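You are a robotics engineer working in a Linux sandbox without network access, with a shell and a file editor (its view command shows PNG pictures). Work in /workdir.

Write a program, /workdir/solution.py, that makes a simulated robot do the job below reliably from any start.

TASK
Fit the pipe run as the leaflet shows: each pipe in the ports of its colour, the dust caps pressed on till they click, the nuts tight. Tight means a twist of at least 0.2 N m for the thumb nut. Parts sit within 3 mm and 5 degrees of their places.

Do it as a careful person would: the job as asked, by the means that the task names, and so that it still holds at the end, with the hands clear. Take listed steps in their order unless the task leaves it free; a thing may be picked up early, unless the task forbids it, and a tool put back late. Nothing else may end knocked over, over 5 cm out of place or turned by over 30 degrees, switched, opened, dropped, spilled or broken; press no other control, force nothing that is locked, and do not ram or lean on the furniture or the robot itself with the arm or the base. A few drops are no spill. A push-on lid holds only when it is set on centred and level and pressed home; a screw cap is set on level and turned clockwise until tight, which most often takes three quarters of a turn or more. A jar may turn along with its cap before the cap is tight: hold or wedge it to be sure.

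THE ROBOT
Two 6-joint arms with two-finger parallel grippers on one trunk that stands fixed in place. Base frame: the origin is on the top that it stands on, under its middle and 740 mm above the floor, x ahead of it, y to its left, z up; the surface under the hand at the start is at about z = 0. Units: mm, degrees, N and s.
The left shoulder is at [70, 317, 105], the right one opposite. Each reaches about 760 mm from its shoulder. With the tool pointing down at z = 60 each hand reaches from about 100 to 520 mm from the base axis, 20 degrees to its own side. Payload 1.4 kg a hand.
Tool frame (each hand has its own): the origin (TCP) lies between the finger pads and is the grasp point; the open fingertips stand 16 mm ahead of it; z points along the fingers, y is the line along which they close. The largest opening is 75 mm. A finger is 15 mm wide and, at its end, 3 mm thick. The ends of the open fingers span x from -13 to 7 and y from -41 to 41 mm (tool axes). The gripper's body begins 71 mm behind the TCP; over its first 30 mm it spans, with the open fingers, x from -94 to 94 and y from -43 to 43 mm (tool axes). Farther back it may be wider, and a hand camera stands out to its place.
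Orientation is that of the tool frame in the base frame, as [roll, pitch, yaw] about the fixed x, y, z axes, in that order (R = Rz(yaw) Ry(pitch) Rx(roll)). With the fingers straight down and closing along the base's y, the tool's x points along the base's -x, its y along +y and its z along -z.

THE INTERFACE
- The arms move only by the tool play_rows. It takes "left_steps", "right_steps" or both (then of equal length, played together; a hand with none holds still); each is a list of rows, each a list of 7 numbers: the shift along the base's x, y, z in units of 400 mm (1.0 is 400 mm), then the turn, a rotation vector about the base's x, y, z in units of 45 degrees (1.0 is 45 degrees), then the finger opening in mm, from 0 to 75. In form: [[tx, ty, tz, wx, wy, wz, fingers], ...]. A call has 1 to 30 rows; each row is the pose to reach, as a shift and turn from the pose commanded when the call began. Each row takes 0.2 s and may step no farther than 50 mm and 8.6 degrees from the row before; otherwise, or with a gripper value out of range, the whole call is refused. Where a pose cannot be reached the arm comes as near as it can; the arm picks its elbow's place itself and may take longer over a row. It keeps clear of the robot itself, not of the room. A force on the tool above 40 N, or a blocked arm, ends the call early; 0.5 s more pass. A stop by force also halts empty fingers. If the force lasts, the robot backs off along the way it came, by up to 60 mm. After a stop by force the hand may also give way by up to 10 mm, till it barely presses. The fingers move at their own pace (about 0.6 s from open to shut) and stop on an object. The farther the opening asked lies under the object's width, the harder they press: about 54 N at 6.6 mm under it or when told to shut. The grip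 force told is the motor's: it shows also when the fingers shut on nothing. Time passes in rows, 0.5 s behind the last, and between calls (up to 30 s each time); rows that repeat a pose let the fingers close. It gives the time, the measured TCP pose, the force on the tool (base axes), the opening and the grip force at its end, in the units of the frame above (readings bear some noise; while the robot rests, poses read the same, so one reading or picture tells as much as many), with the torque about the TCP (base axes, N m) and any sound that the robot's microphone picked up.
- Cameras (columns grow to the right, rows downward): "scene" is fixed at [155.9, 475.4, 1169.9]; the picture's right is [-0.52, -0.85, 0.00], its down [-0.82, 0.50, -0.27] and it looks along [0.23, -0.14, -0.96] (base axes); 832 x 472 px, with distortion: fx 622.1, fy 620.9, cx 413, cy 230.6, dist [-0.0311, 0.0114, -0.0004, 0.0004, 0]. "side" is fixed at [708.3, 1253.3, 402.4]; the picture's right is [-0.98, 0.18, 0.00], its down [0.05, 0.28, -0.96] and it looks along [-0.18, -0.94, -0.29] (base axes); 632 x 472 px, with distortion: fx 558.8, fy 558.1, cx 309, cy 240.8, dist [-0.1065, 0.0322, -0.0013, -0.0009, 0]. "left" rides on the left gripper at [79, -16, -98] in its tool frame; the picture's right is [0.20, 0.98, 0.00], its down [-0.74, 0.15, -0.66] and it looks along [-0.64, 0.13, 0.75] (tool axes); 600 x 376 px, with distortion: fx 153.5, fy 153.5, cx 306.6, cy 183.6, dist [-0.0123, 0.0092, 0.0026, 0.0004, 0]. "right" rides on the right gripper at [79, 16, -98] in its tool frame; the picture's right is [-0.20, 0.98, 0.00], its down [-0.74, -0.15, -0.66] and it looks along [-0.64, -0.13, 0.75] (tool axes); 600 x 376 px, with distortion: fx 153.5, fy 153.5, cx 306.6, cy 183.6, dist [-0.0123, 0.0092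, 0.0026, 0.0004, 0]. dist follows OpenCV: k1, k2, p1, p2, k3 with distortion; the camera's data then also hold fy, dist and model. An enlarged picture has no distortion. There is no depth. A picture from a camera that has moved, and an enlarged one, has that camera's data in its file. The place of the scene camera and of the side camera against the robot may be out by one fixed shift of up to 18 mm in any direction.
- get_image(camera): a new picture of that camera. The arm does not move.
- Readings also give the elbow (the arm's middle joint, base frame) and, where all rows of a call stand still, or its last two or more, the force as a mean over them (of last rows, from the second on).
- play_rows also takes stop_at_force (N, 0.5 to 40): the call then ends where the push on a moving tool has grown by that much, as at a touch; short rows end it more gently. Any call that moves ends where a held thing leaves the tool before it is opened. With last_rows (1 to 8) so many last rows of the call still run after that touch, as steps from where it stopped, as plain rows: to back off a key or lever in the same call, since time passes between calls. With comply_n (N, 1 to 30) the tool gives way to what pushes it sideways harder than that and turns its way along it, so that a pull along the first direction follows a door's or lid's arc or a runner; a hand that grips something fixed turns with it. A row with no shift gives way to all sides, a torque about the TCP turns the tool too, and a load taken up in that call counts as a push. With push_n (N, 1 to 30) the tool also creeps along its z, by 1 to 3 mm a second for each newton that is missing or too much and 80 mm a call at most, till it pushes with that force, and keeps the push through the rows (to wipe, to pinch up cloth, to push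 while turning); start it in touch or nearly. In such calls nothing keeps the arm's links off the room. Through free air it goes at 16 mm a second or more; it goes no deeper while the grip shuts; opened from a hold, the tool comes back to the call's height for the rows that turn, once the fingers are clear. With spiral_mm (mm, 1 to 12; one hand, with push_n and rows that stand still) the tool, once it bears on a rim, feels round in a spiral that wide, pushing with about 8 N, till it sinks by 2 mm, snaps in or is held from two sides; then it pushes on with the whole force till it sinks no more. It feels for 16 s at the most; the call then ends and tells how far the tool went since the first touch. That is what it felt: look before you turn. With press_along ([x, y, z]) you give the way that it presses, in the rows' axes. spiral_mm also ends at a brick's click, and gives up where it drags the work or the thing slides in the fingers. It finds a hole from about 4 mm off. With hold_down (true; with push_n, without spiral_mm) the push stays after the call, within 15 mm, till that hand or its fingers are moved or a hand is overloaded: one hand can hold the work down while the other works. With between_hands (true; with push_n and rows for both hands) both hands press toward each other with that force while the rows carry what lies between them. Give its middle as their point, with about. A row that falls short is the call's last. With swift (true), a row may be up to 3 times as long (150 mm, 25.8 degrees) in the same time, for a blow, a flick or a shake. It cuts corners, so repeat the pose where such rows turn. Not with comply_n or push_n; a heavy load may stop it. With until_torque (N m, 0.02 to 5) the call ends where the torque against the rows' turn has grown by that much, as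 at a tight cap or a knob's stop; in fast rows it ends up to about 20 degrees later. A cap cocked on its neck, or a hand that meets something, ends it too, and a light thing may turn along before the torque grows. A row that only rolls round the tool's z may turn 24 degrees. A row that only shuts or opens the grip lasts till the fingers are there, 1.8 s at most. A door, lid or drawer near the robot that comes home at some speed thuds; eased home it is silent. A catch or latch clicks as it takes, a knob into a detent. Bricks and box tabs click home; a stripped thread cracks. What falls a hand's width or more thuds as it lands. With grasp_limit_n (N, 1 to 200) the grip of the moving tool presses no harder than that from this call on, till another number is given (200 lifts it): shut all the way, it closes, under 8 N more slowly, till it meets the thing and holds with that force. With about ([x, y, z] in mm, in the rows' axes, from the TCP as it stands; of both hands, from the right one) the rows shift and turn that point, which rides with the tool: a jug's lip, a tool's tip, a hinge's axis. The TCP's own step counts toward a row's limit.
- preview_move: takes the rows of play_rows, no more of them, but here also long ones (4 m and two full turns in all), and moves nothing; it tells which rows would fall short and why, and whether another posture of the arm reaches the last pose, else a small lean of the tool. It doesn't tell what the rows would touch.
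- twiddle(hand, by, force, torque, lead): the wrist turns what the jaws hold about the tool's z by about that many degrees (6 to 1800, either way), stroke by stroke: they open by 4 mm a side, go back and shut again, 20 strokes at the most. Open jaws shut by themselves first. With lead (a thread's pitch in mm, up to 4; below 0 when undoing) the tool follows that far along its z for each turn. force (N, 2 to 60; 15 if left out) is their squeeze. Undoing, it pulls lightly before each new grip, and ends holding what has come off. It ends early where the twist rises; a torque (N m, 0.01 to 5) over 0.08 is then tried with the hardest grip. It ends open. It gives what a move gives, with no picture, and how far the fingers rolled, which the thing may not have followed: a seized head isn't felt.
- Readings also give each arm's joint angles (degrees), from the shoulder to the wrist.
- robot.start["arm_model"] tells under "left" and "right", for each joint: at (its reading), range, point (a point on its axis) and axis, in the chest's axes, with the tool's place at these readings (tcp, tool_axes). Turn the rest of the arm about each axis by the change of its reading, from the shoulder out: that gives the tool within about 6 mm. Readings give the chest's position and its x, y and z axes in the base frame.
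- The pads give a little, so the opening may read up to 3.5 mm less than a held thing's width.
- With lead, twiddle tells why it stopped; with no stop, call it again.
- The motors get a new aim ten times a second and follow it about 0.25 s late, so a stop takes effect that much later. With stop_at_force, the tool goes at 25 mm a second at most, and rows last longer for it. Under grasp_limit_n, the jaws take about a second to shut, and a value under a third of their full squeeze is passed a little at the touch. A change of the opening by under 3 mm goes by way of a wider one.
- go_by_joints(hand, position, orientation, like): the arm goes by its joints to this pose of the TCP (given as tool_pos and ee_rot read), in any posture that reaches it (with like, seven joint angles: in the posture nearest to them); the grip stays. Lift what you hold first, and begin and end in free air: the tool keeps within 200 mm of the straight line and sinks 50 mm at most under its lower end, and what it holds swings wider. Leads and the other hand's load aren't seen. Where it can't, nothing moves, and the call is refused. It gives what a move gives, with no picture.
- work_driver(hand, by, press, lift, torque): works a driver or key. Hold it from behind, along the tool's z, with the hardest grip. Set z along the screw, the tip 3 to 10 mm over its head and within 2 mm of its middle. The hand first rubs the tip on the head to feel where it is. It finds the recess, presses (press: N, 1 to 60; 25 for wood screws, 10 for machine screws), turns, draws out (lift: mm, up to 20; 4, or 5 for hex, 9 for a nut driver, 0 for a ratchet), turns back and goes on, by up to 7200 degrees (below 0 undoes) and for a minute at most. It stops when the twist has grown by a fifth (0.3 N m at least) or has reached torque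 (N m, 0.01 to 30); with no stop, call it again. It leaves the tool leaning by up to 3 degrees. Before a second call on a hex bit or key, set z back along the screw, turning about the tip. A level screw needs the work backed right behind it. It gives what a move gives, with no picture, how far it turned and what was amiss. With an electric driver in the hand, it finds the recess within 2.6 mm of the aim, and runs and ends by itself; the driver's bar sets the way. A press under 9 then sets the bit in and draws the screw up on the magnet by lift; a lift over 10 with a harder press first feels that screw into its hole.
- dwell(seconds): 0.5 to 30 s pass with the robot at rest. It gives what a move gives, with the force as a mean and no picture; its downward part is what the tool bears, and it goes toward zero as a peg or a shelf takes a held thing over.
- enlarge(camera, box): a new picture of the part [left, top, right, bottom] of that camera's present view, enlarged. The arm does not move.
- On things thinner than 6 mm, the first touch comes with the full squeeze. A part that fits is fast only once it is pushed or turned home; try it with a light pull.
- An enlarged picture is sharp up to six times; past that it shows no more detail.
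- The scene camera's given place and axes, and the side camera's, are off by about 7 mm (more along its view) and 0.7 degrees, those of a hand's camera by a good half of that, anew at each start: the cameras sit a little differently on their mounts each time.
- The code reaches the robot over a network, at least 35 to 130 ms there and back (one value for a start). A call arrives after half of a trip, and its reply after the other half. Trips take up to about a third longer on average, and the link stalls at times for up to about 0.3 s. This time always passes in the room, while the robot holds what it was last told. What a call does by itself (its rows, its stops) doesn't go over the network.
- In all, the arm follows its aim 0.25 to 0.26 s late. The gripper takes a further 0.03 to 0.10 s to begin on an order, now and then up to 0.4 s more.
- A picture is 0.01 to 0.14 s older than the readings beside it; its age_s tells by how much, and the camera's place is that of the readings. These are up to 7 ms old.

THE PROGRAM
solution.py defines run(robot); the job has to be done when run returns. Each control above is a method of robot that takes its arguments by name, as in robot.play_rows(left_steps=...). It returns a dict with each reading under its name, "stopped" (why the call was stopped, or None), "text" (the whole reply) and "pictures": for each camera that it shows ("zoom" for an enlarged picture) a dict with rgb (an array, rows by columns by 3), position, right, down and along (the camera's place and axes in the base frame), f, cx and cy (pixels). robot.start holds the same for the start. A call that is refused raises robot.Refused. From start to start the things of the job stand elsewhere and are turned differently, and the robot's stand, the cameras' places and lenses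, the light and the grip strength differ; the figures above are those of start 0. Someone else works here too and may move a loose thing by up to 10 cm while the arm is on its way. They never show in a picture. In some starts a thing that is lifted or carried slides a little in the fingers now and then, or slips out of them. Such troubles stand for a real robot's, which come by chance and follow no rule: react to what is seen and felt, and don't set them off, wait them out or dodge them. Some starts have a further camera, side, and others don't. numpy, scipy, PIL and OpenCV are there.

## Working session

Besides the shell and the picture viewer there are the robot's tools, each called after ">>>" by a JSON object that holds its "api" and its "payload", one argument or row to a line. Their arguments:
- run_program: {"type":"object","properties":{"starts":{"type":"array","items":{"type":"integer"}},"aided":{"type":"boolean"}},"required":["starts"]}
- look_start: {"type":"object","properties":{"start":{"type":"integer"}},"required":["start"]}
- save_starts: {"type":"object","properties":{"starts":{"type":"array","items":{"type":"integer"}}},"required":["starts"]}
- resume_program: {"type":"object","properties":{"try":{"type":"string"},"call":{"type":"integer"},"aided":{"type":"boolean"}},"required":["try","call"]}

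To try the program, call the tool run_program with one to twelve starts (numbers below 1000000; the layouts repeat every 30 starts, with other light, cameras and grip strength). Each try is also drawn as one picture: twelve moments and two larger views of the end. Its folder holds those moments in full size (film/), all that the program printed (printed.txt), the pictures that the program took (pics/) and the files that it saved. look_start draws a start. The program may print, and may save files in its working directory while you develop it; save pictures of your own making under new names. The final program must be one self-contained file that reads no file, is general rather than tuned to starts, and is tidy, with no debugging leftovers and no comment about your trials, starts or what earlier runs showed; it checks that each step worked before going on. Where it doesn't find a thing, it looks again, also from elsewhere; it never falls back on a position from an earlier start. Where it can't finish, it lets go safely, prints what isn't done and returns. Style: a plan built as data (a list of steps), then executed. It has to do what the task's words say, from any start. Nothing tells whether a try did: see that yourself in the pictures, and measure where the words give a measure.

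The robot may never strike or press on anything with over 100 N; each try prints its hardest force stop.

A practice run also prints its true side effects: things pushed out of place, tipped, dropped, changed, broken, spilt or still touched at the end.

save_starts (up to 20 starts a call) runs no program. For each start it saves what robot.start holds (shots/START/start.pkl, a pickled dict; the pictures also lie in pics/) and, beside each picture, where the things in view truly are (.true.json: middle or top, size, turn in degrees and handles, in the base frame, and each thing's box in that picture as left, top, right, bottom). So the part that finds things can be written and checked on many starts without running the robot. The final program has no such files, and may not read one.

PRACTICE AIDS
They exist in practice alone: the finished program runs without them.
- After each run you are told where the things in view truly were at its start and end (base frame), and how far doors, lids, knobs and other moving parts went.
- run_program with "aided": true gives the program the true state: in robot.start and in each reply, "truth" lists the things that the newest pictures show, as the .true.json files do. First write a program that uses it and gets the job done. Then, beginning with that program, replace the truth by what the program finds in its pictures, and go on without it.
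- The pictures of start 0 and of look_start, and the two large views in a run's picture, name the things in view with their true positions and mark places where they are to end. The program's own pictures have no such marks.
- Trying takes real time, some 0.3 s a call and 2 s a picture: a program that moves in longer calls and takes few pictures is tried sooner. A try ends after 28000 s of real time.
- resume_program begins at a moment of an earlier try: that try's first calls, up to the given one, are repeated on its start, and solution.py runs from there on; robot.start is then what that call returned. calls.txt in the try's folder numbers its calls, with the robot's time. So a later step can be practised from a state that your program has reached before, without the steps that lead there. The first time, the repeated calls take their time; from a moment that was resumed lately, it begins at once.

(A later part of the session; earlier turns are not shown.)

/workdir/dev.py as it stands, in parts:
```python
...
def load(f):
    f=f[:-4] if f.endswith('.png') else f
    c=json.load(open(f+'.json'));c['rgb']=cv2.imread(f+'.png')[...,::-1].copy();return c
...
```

```bash
cd /workdir && cat src/b_vision.py && cat src/c_models.py && cat dev.py build.py truth.py mont.py
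```

```text
# ---------------------------------------------------------------- pictures

TABLE_RGB = np.array([196.0, 154.0, 112.0])


def colour_features(rgb):
    """Lightness and two opponent colours, in which contrast depends little on the light."""
    root = np.log(np.asarray(rgb, np.float32) + np.float32(25.0))
    r, g, b = root[..., 0], root[..., 1], root[..., 2]
    return np.stack([(r + g + b) / 3, 1.5 * (r - g), 1.2 * ((r + g) / 2 - b)], -1).astype(np.float32)


class Picture:
    def __init__(self, data):
        self.rgb = np.asarray(data["rgb"])
        self.size = np.array(self.rgb.shape[1::-1])
        self.focal = np.array([data["f"], data.get("fy", data["f"])])
        self.centre = np.array([data["cx"], data["cy"]]) - 0.5
        self.dist = np.asarray(data.get("dist", np.zeros(5)), float)
        axes = np.array([data["right"], data["down"], data["along"]]).T
        self.given = pose(data["position"], Rotation.from_matrix(axes).as_matrix())
        self.features = colour_features(self.rgb)
        self.slopes = {}

    def pixels(self, points):
        """Pixels of points in the camera's frame; far outside for those out of view."""
        depth = points[..., 2]
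        x, y = points[..., 0] / np.maximum(depth, 1e-3), points[..., 1] / np.maximum(depth, 1e-3)
        r2 = x * x + y * y
        if self.dist.any():
            k1, k2, p1, p2, k3 = self.dist
            s = np.minimum(r2, 7.0)
            gain = 1 + s * (k1 + s * (k2 + s * k3))
            x, y = x * gain + 2 * p1 * x * y + p2 * (s + 2 * x * x), y * gain + p1 * (s + 2 * y * y) + 2 * p2 * x * y
        uv = np.stack([x, y], -1) * self.focal + self.centre
        return np.where(((depth > 1) & (r2 < 9))[..., None], uv, -1e4)

    def rays(self, uv):
        K = np.array([[self.focal[0], 0, self.centre[0]], [0, self.focal[1], self.centre[1]], [0, 0, 1]])
        xy = cv2.undistortPoints(np.asarray(uv, float).reshape(-1, 1, 2), K, self.dist).reshape(-1, 2)
        return np.c_[xy, np.ones(len(xy))]

    def inside(self, uv, margin=2.0):
        return ((uv >= margin) & (uv <= self.size - 1 - margin)).all(-1)

    def slope(self, blur):
        """Gradients of the features, scaled so that a sharp step reads as its height."""
        blur = 1.2 * 1.5 ** round(np.log(max(blur, 1.2) / 1.2) / np.log(1.5))
        if blur not in self.slopes:
            soft = cv2.GaussianBlur(self.features, (0, 0), blur)
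            gain = 2.5 * np.hypot(blur, 1.0) / 8
            self.slopes[blur] = [cv2.Sobel(soft, cv2.CV_32F, a, 1 - a, scale=gain) for a in (1, 0)]
        return self.slopes[blur]


def sample(image, uv):
    """The image's values at an array of pixels that has two leading axes."""
    uv = uv.astype(np.float32)
    return cv2.remap(image, uv[..., 0], uv[..., 1], cv2.INTER_LINEAR, borderMode=cv2.BORDER_CONSTANT)


# ---------------------------------------------------------------- solids

class Solid:
    """A convex piece of one colour. Its edges count in a fit by their trust, which may vary along them."""

    def __init__(self, colour, trust):
        self.colour = colour
        self.trust = trust if callable(trust) else lambda points: np.full(len(points), float(trust))


class Hull(Solid):
    def __init__(self, corners, colour=None, trust=0.0):
        super().__init__(colour, trust)
        self.corners = np.asarray(corners, float)
        hull = ConvexHull(self.corners)
        self.planes = np.unique(hull.equations.round(6), axis=0)
        self.middle = self.corners.mean(0)
        self.reach = np.linalg.norm(self.corners - self.middle, axis=1).max()
        on = np.abs(self.corners @ self.planes[:, :3].T + self.planes[:, 3]) < 1e-3
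        points, tangents = [], []
        for i, j in zip(*np.nonzero(np.triu(on.astype(int) @ on.T >= 2, 1))):
            a, b = self.corners[i], self.corners[j]
            count = max(int(np.linalg.norm(b - a) / 1.5), 1)
            points.append(a + np.outer((np.arange(count) + 0.5) / count, b - a))
            tangents.append(np.tile(unit(b - a), (count, 1)))
        self.edges = np.vstack(points), np.vstack(tangents)

    def outline(self, eye):
        return self.edges

    def hit(self, eye, rays):
        """How far along each ray it is met, and the normal there."""
        speed = rays @ self.planes[:, :3].T
        with np.errstate(divide="ignore", invalid="ignore"):
            t = -(self.planes[:, :3] @ eye + self.planes[:, 3]) / speed
        entry = np.where(speed < 0, t, -np.inf)
        near, far = entry.max(1), np.where(speed >= 0, t, np.inf).min(1)
        return np.where((near < far) & (near > 0), near, np.inf), self.planes[entry.argmax(1), :3]

    def distance(self, points):
        beyond = points @ self.planes[:, :3].T + self.planes[:, 3]
        return beyond.max(1)


def box(xs, ys, zs, colour=None, trust=0.0):
    return Hull([(x, y, z) for x in xs for y in ys for z in zs], colour, trust)


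class Rod(Solid):
    """A cylinder from a to b. Only the listed ends (0 for a, 1 for b) show a rim."""

    def __init__(self, a, b, radius, colour=None, trust=0.0, rims=(0, 1)):
        super().__init__(colour, trust)
        self.a, self.b, self.radius, self.rims = np.asarray(a, float), np.asarray(b, float), radius, rims
        self.length, self.axis = np.linalg.norm(self.b - self.a), unit(self.b - self.a)
        self.middle, self.reach = (self.a + self.b) / 2, np.hypot(radius, self.length / 2)

    def outline(self, eye):
        away = eye - self.a - self.axis * ((eye - self.a) @ self.axis) + 1e-6
        u = unit(away)
        v = np.cross(self.axis, u)
        angle = np.linspace(0, 2 * np.pi, int(max(24, 6 * self.radius)), endpoint=False)[:, None]
        points = [(self.a, self.b)[end] + self.radius * (u * np.cos(angle) + v * np.sin(angle)) for end in self.rims]
        tangents = [v * np.cos(angle) - u * np.sin(angle) for _ in self.rims]
        cosine = min(self.radius / np.linalg.norm(away), 1.0)
        along = self.a + np.outer(np.arange(0.75, self.length - 0.5, 1.0), self.axis)
        for sign in (-1, 1):
            points.append(along + self.radius * (u * cosine + sign * v * np.sqrt(1 - cosine ** 2)))
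            tangents.append(np.tile(self.axis, (len(along), 1)))
        return np.vstack(points), np.vstack(tangents)

    def hit(self, eye, rays):
        start, speed = (eye - self.a) @ self.axis, rays @ self.axis
        o, d = eye - self.a - start * self.axis, rays - np.outer(speed, self.axis)
        a, b = (d * d).sum(1) + 1e-12, d @ o
        square = b * b - a * (o @ o - self.radius ** 2)
        root = np.sqrt(np.maximum(square, 0))
        ends = (np.array([[0.0], [self.length]]) - start) / np.where(np.abs(speed) < 1e-9, 1e-9, speed)
        wall = (-b - root) / a
        near, far = np.maximum(wall, ends.min(0)), np.minimum((-b + root) / a, ends.max(0))
        normal = np.where((wall > ends.min(0))[:, None], (o + d * wall[:, None]) / self.radius,
                          -np.sign(speed)[:, None] * self.axis)
        return np.where((square > 0) & (near < far) & (near > 0), near, np.inf), normal

    def distance(self, points):
        along = (points - self.a) @ self.axis
        out = np.linalg.norm(points - self.a - np.outer(along, self.axis), axis=1) - self.radius
        past = np.maximum(-along, along - self.length)
        return np.where((out > 0) & (past > 0), np.hypot(out, past), np.maximum(out, past))


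def post(x, y, low, high, radius, colour=None, trust=0.0, rims=(0, 1)):
    return Rod((x, y, low), (x, y, high), radius, colour, trust, rims)


def cast(scene, eye, rays):
    """Distance and expected features (not a number where unknown) along unit rays into a list of (solids, pose)."""
    with np.errstate(divide="ignore"):
        depth = np.where(rays[:, 2] < 0, -eye[2] / rays[:, 2], np.inf)
    rgb = np.where(np.isfinite(depth)[:, None], TABLE_RGB, np.nan)
    for solids, T in scene:
        local_eye, local_rays = place(inv(T), eye), rays @ T[:3, :3]
        for solid in solids:
            to = solid.middle - local_eye
            near = np.nonzero(to @ to - (local_rays @ to) ** 2 < solid.reach ** 2)[0]
            if len(near):
                t, normal = solid.hit(local_eye, local_rays[near])
                first = t < depth[near]
                depth[near[first]] = t[first]
                light = 0.72 + 0.28 * (normal[first] @ T[2, :3])
                rgb[near[first]] = np.nan if solid.colour is None else np.outer(light, solid.colour)
    return depth, colour_features(rgb)


# ---------------------------------------------------------------- fitting a model to pictures

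class Edges:
    """The edges of a body that one picture should show, with the contrast expected across each."""

    def __init__(self, picture, camera, solids, T, others, spacing=5.0):
        self.picture, self.view = picture, inv(camera)
        eye = camera[:3, 3]
        parts = [(s, *s.outline(place(inv(T), eye))) for s in solids]
        points, tangents = np.vstack([p[1] for p in parts]), np.vstack([p[2] for p in parts])
        trust = np.concatenate([p[0].trust(p[1]) for p in parts])
        uv = picture.pixels(place(self.view @ T, points))
        keep = (trust > 0) & picture.inside(uv, 3)
        points, tangents, trust, uv = points[keep], tangents[keep], trust[keep], uv[keep]
        world = place(T, points)
        distance = np.linalg.norm(world - eye, axis=1)
        rays = (world - eye) / distance[:, None]
        along = unit(picture.pixels(place(self.view @ T, points + 0.05 * tangents)) - uv)
        normal = np.c_[along[:, 1], -along[:, 0]]
        across = unit(np.cross(tangents @ T[:3, :3].T, rays))
        across *= np.sign(((picture.pixels(place(self.view, world + 0.05 * across)) - uv) * normal).sum(1))[:, None]
        gap = np.maximum(0.6, 1.2 * distance / picture.focal[0])[:, None]
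        scene = [(solids, T)] + list(others)
        beside = np.vstack([unit(world + k * across - eye) for k in (-0.03, 0.03, -gap, gap)])
        depth, colour = cast(scene, eye, beside)
        depth, colour = depth.reshape(4, -1), colour.reshape(4, -1, 3)
        seen = depth[:2].max(0) > distance - 0.6
        seen &= np.abs(((tangents @ T[:3, :3].T) * rays).sum(1)) < 0.97
        hidden = cast(others, eye, np.vstack([unit(world + k * across - eye) for k in (-2 * gap, 2 * gap)]))[0]
        seen &= hidden.reshape(2, -1).min(0) > distance - 12
        contrast = colour[3] - colour[2]
        strength = np.linalg.norm(contrast, axis=1)
        seen &= ~(strength < 0.08)
        index = np.nonzero(seen)[0]
        cell = np.c_[uv[index] // spacing, np.round(2 * np.abs(normal[index, 0]))]
        index = index[np.unique(cell, axis=0, return_index=True)[1]] if len(index) else index
        self.points, self.normal, self.known = points[index], normal[index], np.isfinite(strength[index])
        self.contrast = np.nan_to_num(unit(contrast[index])).astype(np.float32)
        self.trust = trust[index] * np.where(self.known, np.clip(np.nan_to_num(strength[index]) / 0.4, 0.3, 1), 0.5)
        self.scale = picture.focal[0] / distance[index]

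    def project(self, T):
        """Pixels of the edge points, and how they move with a nudge of the body in its own frame."""
        M = self.view @ T
        uv = self.picture.pixels(place(M, self.points))
        moves = [(self.picture.pixels(place(M @ step, self.points)) - uv) / 0.01 for step in SMALL_NUDGES]
        return uv, np.clip(np.stack(moves, -1), -500, 500)

    def response(self, uv, blur, rows=slice(None)):
        """How strongly the picture shows each expected edge at these pixels (edges by candidates)."""
        gx, gy = self.picture.slope(blur)
        n = self.normal[rows, None, :].astype(np.float32)
        sx, sy = sample(gx, uv), sample(gy, uv)
        g, lateral = sx * n[..., :1] + sy * n[..., 1:], sx * n[..., 1:] - sy * n[..., :1]
        size = np.linalg.norm(g, axis=-1)
        signed = (g * self.contrast[rows, None, :]).sum(-1)
        value = np.where(self.known[rows, None], signed - 0.3 * (size - np.abs(signed)), size)
        return np.maximum(value - 0.5 * np.linalg.norm(lateral, axis=-1), 0)


SMALL_NUDGES = [nudge(0.01 * row) for row in np.eye(6)]


def firmness(response):
    return response ** 2 / (response ** 2 + 0.12 ** 2)


class Fit:
    def __init__(self, T, info, support, count):
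        self.pose, self.info, self.support, self.count = T, info, support, count


def coarse_search(edges, T, root, keep):
    """The few nudges within about three sigmas at which the pictures show the edges best."""
    views = [(e, *e.project(T)) for e in edges]
    A = np.vstack([(J @ root).reshape(-1, 6) for _, _, J in views])
    _, spread, directions = np.linalg.svd(A / np.sqrt(len(A) / 2), full_matrices=False)
    step = max(1.5, spread[0] / 4, (spread[:3].prod() / 25) ** (1 / 3), spread[3] / 1.5)
    axes = [np.arange(-int(3 * s / step), int(3 * s / step) + 1) * step / s for s in spread[:3]]
    grid = np.stack(np.meshgrid(*axes, indexing="ij"), -1)
    nudges = grid.reshape(-1, 3) @ directions[:3] @ root.T
    score, weight = np.zeros(len(nudges)), 0.0
    stride = max(1, len(A) // 500)
    for e, uv, J in views:
        rows = slice(None, None, stride)
        found = e.response(uv[rows, None, :] + np.einsum("nik,ck->nci", J[rows], nudges), 0.7 * step, rows)
        score += e.trust[rows] @ (found / (found + 0.25))
        weight += e.trust[rows].sum()
    score = score.reshape(grid.shape[:3]) / weight * (1 - 0.012 * (grid ** 2).sum(-1))
    peaks = np.nonzero((score == ndimage.maximum_filter(score, 3)).ravel() & (score.ravel() >= 0.7 * score.max()))[0]
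    return nudges[peaks[np.argsort(-score.ravel()[peaks])[:keep]]], step


def refine(edges, T, guess, prior, width):
    """Draws the model's edges onto the nearest ones in the pictures."""
    for rounds in range(12):
        H, b, support, weight = np.zeros((6, 6)), np.zeros(6), 0.0, 0.0
        offsets = np.linspace(-2.5, 2.5, 21) * width
        for e in edges:
            uv, J = e.project(T)
            found = e.response(uv[:, None, :] + e.normal[:, None, :] * offsets[:, None], width / 2)
            peak = (found[:, 1:-1] >= found[:, :-2]) & (found[:, 1:-1] > found[:, 2:])
            merit = peak * found[:, 1:-1] / (found[:, 1:-1] + 0.25) * np.exp(-0.25 * (offsets[1:-1] / width) ** 2)
            k, rows = merit.argmax(1) + 1, np.arange(len(uv))
            low, top, high = found[rows, k - 1], found[rows, k], found[rows, k + 1]
            miss = offsets[k] + 0.25 * width * np.clip(0.5 * (high - low) / (2 * top - low - high + 1e-6), -1, 1)
            w = e.trust * firmness(top) * (merit.max(1) > 0) / (1 + (miss / (0.8 * width)) ** 2) ** 2
            row = np.einsum("ni,nik->nk", e.normal, J)
            precision = w / (1.0 + (0.6 * e.scale) ** 2) / max(1.0, width / 2)
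            H += row.T @ (row * precision[:, None])
            b += row.T @ (precision * miss)
            support, weight = support + w.sum(), weight + e.trust.sum()
        step = np.linalg.solve(H + prior, b - prior @ nudge_of(inv(guess) @ T))
        T = T @ nudge(step)
        if width <= 1.5 and step @ H @ step < 0.05:
            break
        width = max(1.5, 0.7 * width)
    return Fit(T, H, support / weight, weight)


def fit_body(pictures, camera, solids, guess, spread, others=(), tries=3, spacing=5.0):
    """A body's pose from pictures by one camera. spread is the guess's covariance, as a nudge in its own frame."""
    def visible(T):
        edges = [Edges(p, camera, solids, T, others, spacing) for p in pictures]
        return [e for e in edges if len(e.points) > 3]

    edges, prior = visible(guess), np.linalg.inv(spread)
    if not edges:
        return Fit(guess, np.zeros((6, 6)), 0.0, 0.0)
    starts, step = coarse_search(edges, guess, np.linalg.cholesky(spread), tries)
    fits = []
    for start in starts:
        fit = refine(edges, guess @ nudge(start), guess, prior, 1.5 * step)
        again = visible(fit.pose)
        fits.append(refine(again, fit.pose, guess, prior, 2.0) if again else fit)

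    def merit(fit):
        off = nudge_of(inv(guess) @ fit.pose)
        return fit.support * min(1.0, fit.count / 15) - 0.004 * off @ prior @ off
    return max(fits, key=merit)


def spread_of(*sigmas):
    return np.diag(np.square(np.asarray(sigmas, float)))


def carry_over(T):
    """Turns a nudge in the frame T into the same motion as a nudge in the frame that T is given in."""
    R, (x, y, z) = T[:3, :3], np.radians(T[:3, 3])
    return np.block([[R, np.array([[0, -z, y], [z, 0, -x], [-y, x, 0]]) @ R], [np.zeros((3, 3)), R]])


# ---------------------------------------------------------------- what the things look like

RGB = {"red": (188, 62, 56), "yellow": (224, 193, 60), "blue": (62, 96, 181), "green": (59, 144, 84),
       "purple": (127, 77, 164), "grey": (135, 138, 141), "plate": (135, 158, 87), "dark": (50, 50, 50),
       "black": (47, 47, 48), "brown": (143, 94, 64), "cream": (218, 214, 188), "cap": (180, 45, 38),
       "nut": (175, 178, 180), "brass": (130, 92, 40), "finger": (55, 53, 50)}

PLATE_TOP, PORT_TOP, PORT_FLOOR, NIPPLE_TOP, PEDESTAL_TOP, STUD_TOP = 12.0, 33.0, 18.0, 45.3, 39.0, 106.5
PORTS = {"red": (105.0, -30.0), "yellow": (105.0, 0.0), "blue": (105.0, 30.0),
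         "green": (148.0, -15.0), "purple": (148.0, 15.0)}
NIPPLE, STUD = (148.0, 61.0), (45.0, 56.0)
BLOCK_HEIGHT = {"black": 18.0, "brown": 24.0, "cream": 16.0}
LOWER_GROOVES, UPPER_GROOVES = (-30.0, 0.0, 30.0), (-15.0, 15.0)
GROOVES = {"black": ((), LOWER_GROOVES), "brown": (LOWER_GROOVES, UPPER_GROOVES), "cream": (UPPER_GROOVES, ())}
PIPE_RADIUS, BEND = 6.0, 18.0


def base_solids():
    solids = [box((-180, 180), (-95, 95), (0, PLATE_TOP), RGB["plate"], lambda p: 0.5 * (p[:, 2] > 11.9))]
    for end in (-1, 1):
        solids.append(box((end * 88, end * 168), (-78, 78), (PLATE_TOP, PORT_TOP), RGB["grey"],
                          lambda p: 1.0 * (p[:, 2] > PLATE_TOP + 0.1)))
        solids.append(box((end * 34, end * 56), (-68, 68), (PLATE_TOP, PEDESTAL_TOP), RGB["plate"],
                          lambda p: 0.5 * (p[:, 2] > PLATE_TOP + 0.1)))
        for colour, (x, y) in PORTS.items():
            solids.append(post(end * x, y, PORT_TOP, PORT_TOP + 0.3, 12.0, RGB[colour], 2.0, rims=(1,)))
            solids.append(post(end * x, y, PORT_TOP, PORT_TOP + 0.35, 6.8, RGB["dark"], 1.0, rims=(1,)))
        for side in (-1, 1):
            solids.append(post(end * NIPPLE[0], side * NIPPLE[1], PORT_TOP, NIPPLE_TOP - 2, 6.0, RGB["brass"], 0.7, (0,)))
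            solids.append(post(end * STUD[0], side * STUD[1], PEDESTAL_TOP, STUD_TOP - 1, 4.0, None, 0.5, ()))
    return solids


def block_solids(colour):
    """The long side runs along x, with the origin in the middle of the underside."""
    height = BLOCK_HEIGHT[colour]

    def trust(p):
        grooved = np.zeros(len(p), bool)
        for level, grooves in zip((0.0, height), GROOVES[colour]):
            for x in grooves:
                grooved |= (np.abs(p[:, 0] - x) < 7) & (np.abs(p[:, 2] - level) < 0.1)
        return np.where(grooved, 0.0, np.where(p[:, 2] < 0.1, 0.6, 1.0))
    holes = [post(x, 0, height - 1, height + 0.05, 4.6, 0.45 * np.array(RGB[colour]), 1.5, (1,)) for x in (-STUD[1], STUD[1])]
    return [box((-68, 68), (-11, 11), (0, height), RGB[colour], trust)] + holes


def pipe_height(colour):
    return 39.0 if PORTS[colour][0] < 120 else 63.0


def pipe_solids(colour):
    """The bar runs along x, with the origin in the middle of its axis and the legs below."""
    half, height = PORTS[colour][0], pipe_height(colour)
    marks = np.array([-half + 21, -half + 45, -25, 25, half - 45, half - 21])
    marks = np.r_[BEND - half, marks, half - BEND]
    solids = []
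    for k in range(7):
        band = k % 2 == 1
        solids.append(Rod((marks[k], 0, 0), (marks[k + 1], 0, 0), PIPE_RADIUS + 0.2 * band,
                          RGB[colour] if band else None, 1.5 if band else 0.8, (0, 1) if band else ()))
    for end in (-1, 1):
        arc = [(end * (half - BEND + BEND * np.sin(a)), 0, BEND * (np.cos(a) - 1)) for a in np.linspace(0, np.pi / 2, 5)]
        solids += [Rod(a, b, PIPE_RADIUS, None, 0.8, ()) for a, b in zip(arc, arc[1:])]
        solids.append(post(end * half, 0, -height, -BEND, PIPE_RADIUS, None, 1.2, (0,)))
    return solids


def cap_solids():
    return [post(0, 0, 0, 18, 9.0, RGB["cap"], 1.0)]


def nut_solids():
    return [post(0, 0, 6, 20, 13.0, RGB["nut"], 1.0), post(0, 0, 0, 6, 8.0, RGB["nut"]),
            post(0, 0, 19, 20.05, 4.0, RGB["dark"], 2.0, (1,))]


def finger_solids(opening):
    """The fingers and the gripper's body in the tool's frame."""
    solids = [box((-94, 20), (-60, 60), (-110, -71), RGB["finger"])]
    for side in (-1, 1):
        outline = [(x, y, z) for z, xs, ys in ((16, (-8, 7), (0, 3)), (-71, (-70, 12), (0, 30))) for x in xs for y in ys]
        solids.append(Hull([(x, side * (y + opening / 2), z) for x, y, z in outline], RGB["finger"]))
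    return solids


def camera_mount(hand):
    s = SIDE[hand]
    axes = np.array([[0.203 * s, -0.7385, -0.6431], [0.9792, 0.153 * s, 0.1332 * s], [0.0, -0.6567, 0.7541]])
    return pose((78.7, -16.3 * s, -98.4), Rotation.from_matrix(axes).as_matrix())
import pickle,sys,json,glob,time,os
for f in sorted(glob.glob('/workdir/src/[a-y]_*.py')): exec(compile(open(f).read(),f,'exec'))
from mont import mont
np.set_printoptions(precision=2,suppress=True,linewidth=200)
def load(f):
    f=f[:-4] if f.endswith('.png') else f
    c=json.load(open(f+'.json'));c['rgb']=cv2.imread(f+'.png')[...,::-1].copy();return c
def draw(p,camera,solids,T,others=(),scale=2,im=None,col=(255,0,255),spacing=5):
    if im is None: im=cv2.resize(p.rgb[...,::-1],None,fx=scale,fy=scale,interpolation=cv2.INTER_CUBIC)
    e=Edges(p,camera,solids,T,others,spacing)
    if len(e.points):
      for u,v in p.pixels(place(inv(camera)@T,e.points)): cv2.circle(im,(int(((u+.5)*scale-.5)*16),int(((v+.5)*scale-.5)*16)),12,col,-1,cv2.LINE_AA,4)
    return im
def plot(series,w=300,h=260,title='',line=True):
    im=np.full((h,w,3),255,np.uint8);X=np.concatenate([s[0] for s in series]);Y=np.concatenate([s[1] for s in series])
    x0,x1,y0,y1=X.min(),X.max()+1e-9,Y.min(),Y.max()+1e-9
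    for (x,y),c in zip(series,[(200,0,0),(0,140,255),(0,150,0),(0,0,220),(150,0,150),(0,0,0)]):
        P=np.c_[10+(np.array(x)-x0)/(x1-x0)*(w-20),h-25-(np.array(y)-y0)/(y1-y0)*(h-45)].astype(np.int32)
        if line: cv2.polylines(im,[P],False,c,1,cv2.LINE_AA)
        for p in P: cv2.circle(im,tuple(map(int,p)),2,c,-1)
    cv2.putText(im,f'{title} x {x0:.2f}..{x1:.2f} y {y0:.2f}..{y1:.2f}',(3,h-6),0,.4,(0,0,0),1,cv2.LINE_AA);return im
import sys,glob
# python3 build.py [experiment.py]: library + experiment (or the real run) -> solution.py
src=''.join(open(f).read() for f in sorted(glob.glob('/workdir/src/[a-y]_*.py')))
src+=open(sys.argv[1] if len(sys.argv)>1 else '/workdir/src/z_run.py').read()
open('/workdir/solution.py','w').write(src);compile(src,'solution.py','exec');print(len(src.splitlines()),'lines')
import json,glob,numpy as np
def truth(s):
    out=[]
    for f in sorted(glob.glob(f'/workdir/shots/{s}/pics/*.true.json')):
        for t in json.load(open(f))['things']:
            if not any(t['name']==o['name'] and np.allclose(t['centre'],o['centre'],atol=2) for o in out): out.append(t)
    return out
import sys, numpy as np, cv2
def mont(files,out,cols=2,scale=1.0,labels=None):
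    ims=[]
    for i,f in enumerate(files):
        im=cv2.imread(f) if isinstance(f,str) else f
        if im is None: continue
        if scale!=1: im=cv2.resize(im,None,fx=scale,fy=scale,interpolation=cv2.INTER_AREA if scale<1 else cv2.INTER_CUBIC)
        im=im.copy()
        l=labels[i] if labels else (f[-32:] if isinstance(f,str) else str(i))
        cv2.putText(im,l,(4,14),0,0.45,(0,0,0),3);cv2.putText(im,l,(4,14),0,0.45,(255,255,0),1)
        ims.append(im)
    h=max(i.shape[0] for i in ims);w=max(i.shape[1] for i in ims)
    rows=(len(ims)+cols-1)//cols
    M=np.zeros((rows*h,cols*w,3),np.uint8)
    for k,im in enumerate(ims):
        r,c=divmod(k,cols);M[r*h:r*h+im.shape[0],c*w:c*w+im.shape[1]]=im
    cv2.imwrite(out,M)
if __name__=='__main__':
    mont(sys.argv[4:],sys.argv[1],int(sys.argv[2]),float(sys.argv[3]))
```

```bash
cd /workdir && cat e2.py e3.py t5.py; ls runs runs/* | head -80; cat shots/1/pics/000_scene.true.json | head -c 2500
```

```text
import pickle,time
np.set_printoptions(precision=2,suppress=True,linewidth=200)
def run(robot):
    s=robot.start
    h='left' if s['pictures']['scene']['position'][1]>0 else 'right'
    y0=280 if h=='left' else -230
    T=pose((330,y0,135),TOOL_DOWN)
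    r=robot.go_by_joints(hand=h,position=list(T[:3,3]),orientation=list(Rotation.from_matrix(T[:3,:3]).as_euler('xyz',degrees=True)))
    print(r['text'])
    cmd=[T];log=[]
    def goq(q,pic=True,hold=1,tag=''):
        T0=cmd[0];q0=inverse(h,T0);T1=forward(h,q)
        n=int(max(1,np.ceil(np.linalg.norm(T1[:3,3]-T0[:3,3])/30),np.ceil(np.linalg.norm(turn_of(T1[:3,:3]@T0[:3,:3].T))/6.5)))
        rows=[]
        for k in range(1,n+1):
            Tk=forward(h,q0+(q-q0)*k/n)
            rows.append(list((Tk[:3,3]-T0[:3,3])/400)+list(turn_of(Tk[:3,:3]@T0[:3,:3].T)/45)+[75])
        r=robot.play_rows(**{h+'_steps':rows+rows[-1:]*hold});cmd[0]=T1
        d=robot.get_image(camera=h)['pictures'][h] if pic else None
        log.append(dict(h=h,tag=tag,cmd=q,r={k:v for k,v in r.items() if k!='pictures'},pic=d))
        if r['stopped']: print(r['text'])
    q0=inverse(h,T)
    step=np.array([.25,.25,.25,.7,.7,.7])*[1,1,-1,-1,1,1]
    for k in list(range(0,7))+list(range(5,-7,-1))+list(range(-5,7))+[4,6,2,0]:
        goq(q0+k*step,tag='ramp')
    rng=np.random.default_rng(1);n=0
    while n<40:
        T=pose((rng.uniform(250,390),y0+rng.uniform(-150,150),rng.uniform(145,190)),turn((rng.uniform(-12,12),rng.uniform(-15,10),0))@turn((0,0,rng.uniform(-90,90)))@TOOL_DOWN)
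        q=inverse(h,T)
        if q is None or (q>JOINT_HIGH-4).any() or (q<JOINT_LOW+4).any(): continue
        c=(T@camera_mount(h))[:3,3]
        if np.dot(-T[:2,0],np.array([306,y0])-c[:2])<30: continue
        goq(q,tag='rand');n+=1
    pickle.dump(log,open('log.pkl','wb'))

import pickle,time
np.set_printoptions(precision=2,suppress=True,linewidth=200)
def run(robot):
    s=robot.start;h='right';cmd=[None];log=[]
    sc=Picture(s['pictures']['scene'])
    def gj(T):
        r=robot.go_by_joints(hand=h,position=list(T[:3,3]),orientation=list(Rotation.from_matrix(T[:3,:3]).as_euler('xyz',degrees=True)));cmd[0]=T;return r
    def rel(d,g=75,n=1,hold=1,**k):
        rows=[list(np.array(d)*(i+1)/n/400)+[0,0,0,g] for i in range(n)]
        r=robot.play_rows(right_steps=rows+rows[-1:]*hold,**k)
        print(d,r['t'],r['right_tool_pos'],r['right_ee_rot'],r['right_force'],r['right_joint angles'],r['stopped']);return r
    def zoom(cam,P,w):
        u,v=sc.pixels(place(inv(sc.given),np.array(P,float)))
        return robot.enlarge(camera=cam,box=[int(u-w),int(v-w*.57),int(u+w),int(v+w*.57)])
    for yaw in (0,-90):
        T=pose((220,-610,110),turn((0,0,yaw))@TOOL_DOWN);gj(T)
        for g in (0,75):
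            r=rel([0,0,0],g,hold=4)
            for k in ((T[:3,3]+[0,0,20],70),(T[:3,3]+[0,0,110],220)):
                log.append((yaw,g,r['text'],zoom('scene',*k)['pictures']['zoom']))
    gj(pose((70,-560,60),turn((0,0,-90))@TOOL_DOWN))
    for g in (75,45,20,0):
        r=rel([0,0,0],g,hold=4)
        log.append((g,r['right_grip_width'],robot.enlarge(camera=h,box=[210,120,410,246])['pictures']['zoom']))
    r=rel([0,0,-70],0,n=7,hold=0,stop_at_force=8);print(r['text'][:200])
    rel([0,0,0],0,hold=2);rel([0,0,0],0,hold=2)
    for k in range(4): rel([0,0,-2],0)
    r=rel([0,0,40],0,n=2)
    r=rel([0,0,-15],0,n=2)
    r=rel([0,0,0],0,n=20,hold=0,push_n=10);print(r['text'][:200])
    rel([0,0,0],0,hold=2)
    r=rel([0,0,40],0,n=2)
    pickle.dump(log,open('log.pkl','wb'))
from dev import *
D=pickle.load(open('cal.pkl','rb'))
def frames(h,q):
    T,P,A=chain(h,q)
    Rs=[np.eye(3),turn((0,0,q[0]))];Rs.append(Rs[1]@turn((0,q[1],0)));Rs.append(Rs[1]@turn((0,q[1]+q[2]-90,0)));Rs.append(Rs[1]@turn((0,q[1]+q[2]+q[3]-180,0)));Rs.append(Rs[4]@turn((q[4],0,0)));Rs.append(T[:3,:3])
    Ps=[P[0],P[1],P[2],P[3],P[4],P[4],T[:3,3]]
    pts=[(2,(P[1]+P[2])/2,1.0),(3,(P[2]+P[3])/2,1.0),(4,(P[3]+P[4])/2,0.45),(5,P[4]+T[:3,2]*20,0.4),(6,place(T,(-35,0,-90)),0.7)]
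    return T,P,A,Rs,Ps,pts
def lib(r):
    h=r['h'];q=r['q']*0.3+r['qc']*0.4+r['qp']*0.3
    T,P,A,Rs,Ps,pts=frames(h,q);L={}
    def rotterm(a,p): return np.r_[T[:3,:3].T@np.radians(np.cross(a,T[:3,3]-p)),T[:3,:3].T@a]
    for k in range(7):
        Mo=sum((np.cross(c-Ps[k],[0,0,-9.81*m])/1000 for n,c,m in pts if n>k),np.zeros(3))
        for i,n in enumerate('xyz'):
            a=Rs[k][:,i]
            L[f't{k}{n}']=np.r_[T[:3,:3].T@a,0,0,0];L[f'r{k}{n}']=rotterm(a,Ps[k]);L[f'g{k}{n}']=rotterm(a,Ps[k])*(Mo@a)
    for j in range(6):
        e=rotterm(A[j],P[j])
        L[f'b{j}']=e*np.clip((r['cmd'][j]-q[j])/[.3,.8,.6,.5,.5,.5][j],-1,1)
        L[f'k{j}']=e*np.radians(q[j]);L[f'c{j}']=e*np.cos(np.radians(q[j]));L[f'S{j}']=e*np.sin(2*np.radians(q[j]));L[f'C{j}']=e*np.cos(2*np.radians(q[j]))
        g=sum((np.cross(c-P[j],[0,0,-9.81*m])/1000 for n,c,m in pts if n>j),np.zeros(3))@A[j]
        L[f's{j}']=e*np.tanh(g/.03)
    for i,n in enumerate('xyz'):
        a=np.eye(3)[i];L['W'+n]=rotterm(a,T[:3,3])
        for k,m in enumerate('xyz'):
            d=(T[k,3]-[330,300*SIDE[h],160][k])/100
            L['L'+n+m]=np.r_[T[:3,:3].T@a,0,0,0]*d;L['Q'+n+m]=rotterm(a,T[:3,3])*d
    return T,L
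sets=[]
for s in D:
    R=[r for r in D[s] if r['n']>300];R=R[:35:4]+R[35:];h=R[0]['h'];F=flat_pose(306,{1:275,3:-225,10:-225,13:175}[s],0,-90);M=camera_mount(h)
    Y=[];X=[]
    for r in R:
        T,L=lib(r);Y.append(nudge_of(inv(T)@F@r['cam']@inv(M)));X.append(L)
    sets.append((np.array(Y),X))
W=np.array([1,1,1,4,4,4.])
def solve(names):
    out=[]
    for Y,X in sets:
        A=np.array([[x[n]*W for n in names] for x in X]).transpose(0,2,1).reshape(-1,len(names));y=(Y*W).ravel()
        c=np.linalg.solve(A.T@A+1e-2*np.eye(len(names)),A.T@y);out.append((c,(y-A@c).reshape(-1,6)/W))
    return out,sum(((o[1]*W)**2).mean() for o in out)/4
names=['t0x','t0y','r0z','t6x','t6y','t6z','r6x','r6y','r6z','r1y','r2y','r3y','r4x','b0','b4','b5','b3','t0z']
for it in range(8):
    best=min((solve(names+[n])[1],n) for n in sets[0][1][0] if n not in names)
    alt=sorted((round(solve(names+[n])[1]**.5,3),n) for n in sets[0][1][0] if n not in names)[:4]
    names.append(best[1]);o,e=solve(names);print(alt,[round(float(k[0][-1]),2) for k in o],o[1][1].std(0))
for i,n in enumerate(names): print(n,np.array([k[0][i] for k in o]))
runs:
002_start0
003_start1
004_start1
004_start10
004_start13
004_start3
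005_start18
006_start18

runs/002_start0:
calls.txt
film
film.png
pics
printed.txt
solution.py

runs/003_start1:
calls.txt
film
film.png
log.pkl
pics
printed.txt
solution.py

runs/004_start1:
calls.txt
film
film.png
log.pkl
pics
printed.txt
solution.py

runs/004_start10:
calls.txt
film
film.png
log.pkl
pics
printed.txt
solution.py

runs/004_start13:
calls.txt
film
film.png
log.pkl
pics
printed.txt
solution.py

runs/004_start3:
calls.txt
film
film.png
log.pkl
pics
printed.txt
solution.py

runs/005_start18:
calls.txt
film
film.png
pics
printed.txt
solution.py

runs/006_start18:
calls.txt
film
film.png
log.pkl
pics
printed.txt
solution.py
{"time_s": 0.0, "things": [{"name": "red banded pipe", "centre": [342.0, 595.0, 27.0], "size": [226.0, 12.0, 45.0], "yaw": 0.0, "tilt": 0, "foot_top_z": [4.0, 49.0], "box": [199, 99, 240, 208]}, {"name": "yellow banded pipe", "centre": [226.0, 455.0, 23.0], "size": [226.0, 12.0, 45.0], "yaw": 6.0, "tilt": 0, "foot_top_z": [0.0, 45.0], "box": [261, 169, 288, 287]}, {"name": "blue banded pipe", "centre": [342.0, 558.0, 27.0], "size": [226.0, 12.0, 45.0], "yaw": 0.0, "tilt": 0, "foot_top_z": [4.0, 49.0], "box": [218, 103, 258, 212]}, {"name": "green banded pipe", "centre": [342.0, 669.0, 39.0], "size": [312.0, 12.0, 69.0], "yaw": 0.0, "tilt": 0, "foot_top_z": [4.0, 73.0], "box": [148, 65, 211, 221]}, {"name": "purple banded pipe", "centre": [342.0, 632.0, 39.0], "size": [312.0, 12.0, 69.0], "yaw": 0.0, "tilt": 0, "foot_top_z": [4.0, 73.0], "box": [167, 69, 229, 226]}, {"name": "black clamp block", "centre": [242.0, 0.0, 9.0], "size": [22.0, 136.0, 18.0], "yaw": 178.0, "tilt": 0, "foot_top_z": [0.0, 18.0], "box": [481, 256, 557, 288]}, {"name": "black clamp block", "centre": [401.0, 31.0, 9.0], "size": [22.0, 136.0, 18.0], "yaw": -103.0, "tilt":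 0, "foot_top_z": [0.0, 18.0], "box": [497, 153, 537, 222]}, {"name": "brown clamp block", "centre": [135.0, -180.0, 12.0], "size": [22.0, 136.0, 24.0], "yaw": -87.0, "tilt": 0, "foot_top_z": [0.0, 24.0], "box": [596, 312, 619, 391]}, {"name": "brown clamp block", "centre": [419.0, 230.0, 12.0], "size": [22.0, 136.0, 24.0], "yaw": 179.0, "tilt": 0, "foot_top_z": [0.0, 24.0], "box": [381, 142, 453, 172]}, {"name": "cream clamp block", "centre": [84.0, 159.0, 8.0], "size": [22.0, 136.0, 16.0], "yaw": -129.0, "tilt": 0, "foot_top_z": [0.0, 16.0], "box": [381, 310, 448, 368]}, {"name": "cream clamp block", "centre": [358.0, -29.0, 8.0], "size": [22.0, 136.0, 16.0], "yaw": -92.0, "tilt": 0, "foot_top_z": [0.0, 16.0], "box": [531, 180, 558, 253]}, {"name": "thumb nut", "centre": [65.0, -57.0, 10.0], "size": [27.0, 27.0, 20.0], "yaw": 111.0, "tilt": 0, "foot_top_z": [0.0, 20.0], "box": [524, 368, 541, 383]}, {"name": "thumb nut", "centre": [391.0, -223.0, 10.0], "size": [27.0, 27.0, 20.0], "yaw": -130.0, "tilt": 0, "foot_top_z": [0.0, 20.0], "box": [642, 212, 659, 229]}, {"name": "thumb nut", "centre": [395.0, -96.0, 10.0], "size": [27.0, 27.0, 20.0], "yaw": 103.0, "tilt": 0, "foot_top_z": [0.0, 20.0], "box": [575, 197, 592, 213]}, {"name": "thumb nut", "centre": [569.0, -7.0, 10.0], "size": [27.0, 27.0, 20.0], "yaw": 68.0, "t
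```

View /workdir/shots/1/pics/000_scene.png

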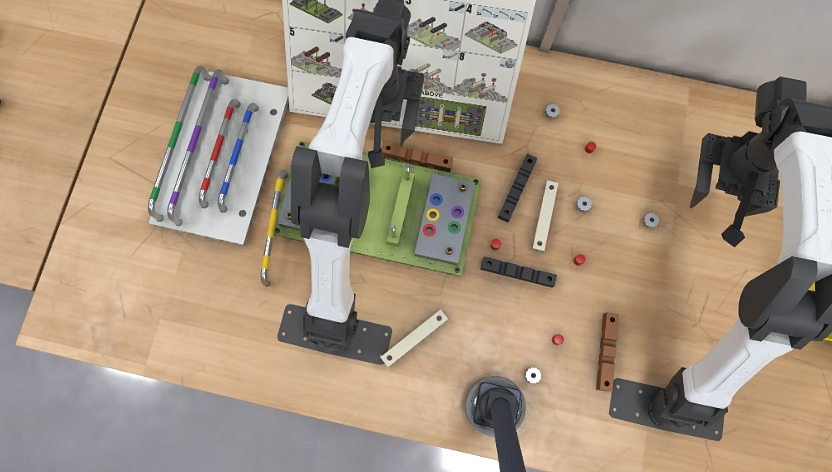

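```bash
cd /workdir && python3 mont.py v/all_a.png 3 0.8 $(for s in 0 2 3 4 5 6 7 8 9; do echo shots/$s/pics/000_scene.png; done) && python3 mont.py v/all_b.png 3 0.8 $(for s in 10 11 12 13 14 15 16 17 18 19; do echo shots/$s/pics/000_scene.png; done); python3 - <<'E'
import pickle,numpy as np
from truth import truth
for s in range(20):
    d=pickle.load(open(f'/workdir/shots/{s}/start.pkl','rb'))
    p=d['pictures']['scene']
    print(s,np.round(p['position']),np.round(p['along'],2),round(p['f']),p['rgb'].shape,list(d['pictures']),np.round(d['left_tool_pos']),np.round(d['right_tool_pos']))
E
```

```text
0 [ 156.  475. 1170.] [ 0.23 -0.14 -0.96] 622 (472, 832, 3) ['scene', 'right', 'left', 'side'] [199. 626. 113.] [ 299. -243.  126.]
1 [ -10.  149. 1117.] [ 0.25  0.06 -0.97] 622 (472, 832, 3) ['scene', 'right', 'left', 'side'] [399. 294. 123.] [ 397. -295.  127.]
2 [ 472. -205. 1198.] [-0.14 -0.08 -0.99] 508 (472, 832, 3) ['scene', 'right', 'left', 'side'] [398. 295. 107.] [  85. -639.  123.]
3 [ -78.  -94. 1162.] [ 0.34 -0.12 -0.93] 618 (472, 832, 3) ['scene', 'right', 'left', 'side'] [397. 293. 125.] [ 398. -294.  126.]
4 [-436. -851.  483.] [ 0.63  0.7  -0.34] 622 (472, 832, 3) ['scene', 'right', 'left', 'side'] [397. 294. 120.] [ 398. -295.  126.]
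5 [ -63. -212. 1149.] [ 0.23  0.13 -0.96] 526 (472, 832, 3) ['scene', 'right', 'left', 'side'] [397. 294. 119.] [ 398. -294.  126.]
6 [ 278.  215. 1211.] [ 0.01 -0.08 -1.  ] 407 (472, 832, 3) ['scene', 'right', 'left', 'side'] [398. 294. 119.] [ 398. -295.  125.]
7 [ 167.   74. 1221.] [ 0.07  0.2  -0.98] 372 (472, 832, 3) ['scene', 'right', 'left', 'side'] [397. 294. 118.] [ 397. -294.  125.]
8 [-239. -859. 1099.] [ 0.36  0.56 -0.75] 622 (472, 832, 3) ['scene', 'right', 'left', 'side'] [398. 294. 113.] [ 397. -294.  125.]
9 [   3.   80. 1182.] [ 0.22  0.09 -0.97] 619 (472, 832, 3) ['scene', 'right', 'left', 'side'] [398. 294. 117.] [ 397. -295.  125.]
10 [  14. -259. 1180.] [ 0.22  0.02 -0.97] 622 (472, 832, 3) ['scene', 'right', 'left', 'side'] [397. 295. 108.] [ 398. -294.  124.]
11 [ 580.  161. 1582.] [-0.21  0.11 -0.97] 614 (472, 832, 3) ['scene', 'right', 'left', 'side'] [398. 295. 118.] [ 398. -295.  125.]
12 [ 450.  283. 1232.] [-0.13 -0.06 -0.99] 620 (472, 832, 3) ['scene', 'right', 'left', 'side'] [398. 294. 118.] [ 398. -294.  125.]
13 [  -8.   64. 1152.] [ 0.21  0.04 -0.98] 622 (472, 832, 3) ['scene', 'right', 'left', 'side'] [398. 294. 118.] [ 398. -294.  125.]
14 [ 445. -182. 1132.] [-0.15  0.06 -0.99] 492 (472, 832, 3) ['scene', 'right', 'left', 'side'] [397. 294. 117.] [ 187. -527.  125.]
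15 [-145.  402. 1144.] [ 0.41 -0.14 -0.9 ] 622 (472, 832, 3) ['scene', 'right', 'left', 'side'] [398. 294. 118.] [ 398. -295.  125.]
16 [-371. -873. 1042.] [ 0.46  0.58 -0.67] 622 (472, 832, 3) ['scene', 'right', 'left', 'side'] [397. 293. 117.] [ 398. -294.  124.]
17 [-139.  446.  997.] [ 0.38 -0.34 -0.86] 615 (472, 832, 3) ['scene', 'right', 'left', 'side'] [397. 294. 120.] [ 397. -294.  126.]
18 [  189. -1300.   357.] [ 0.1   0.96 -0.27] 576 (472, 832, 3) ['scene', 'right', 'left', 'side'] [397. 295. 116.] [  85. -639.  124.]
19 [-128.  395. 1022.] [ 0.4  -0.31 -0.86] 536 (472, 832, 3) ['scene', 'right', 'left', 'side'] [398. 294. 117.] [ 398. -295.  125.]
```

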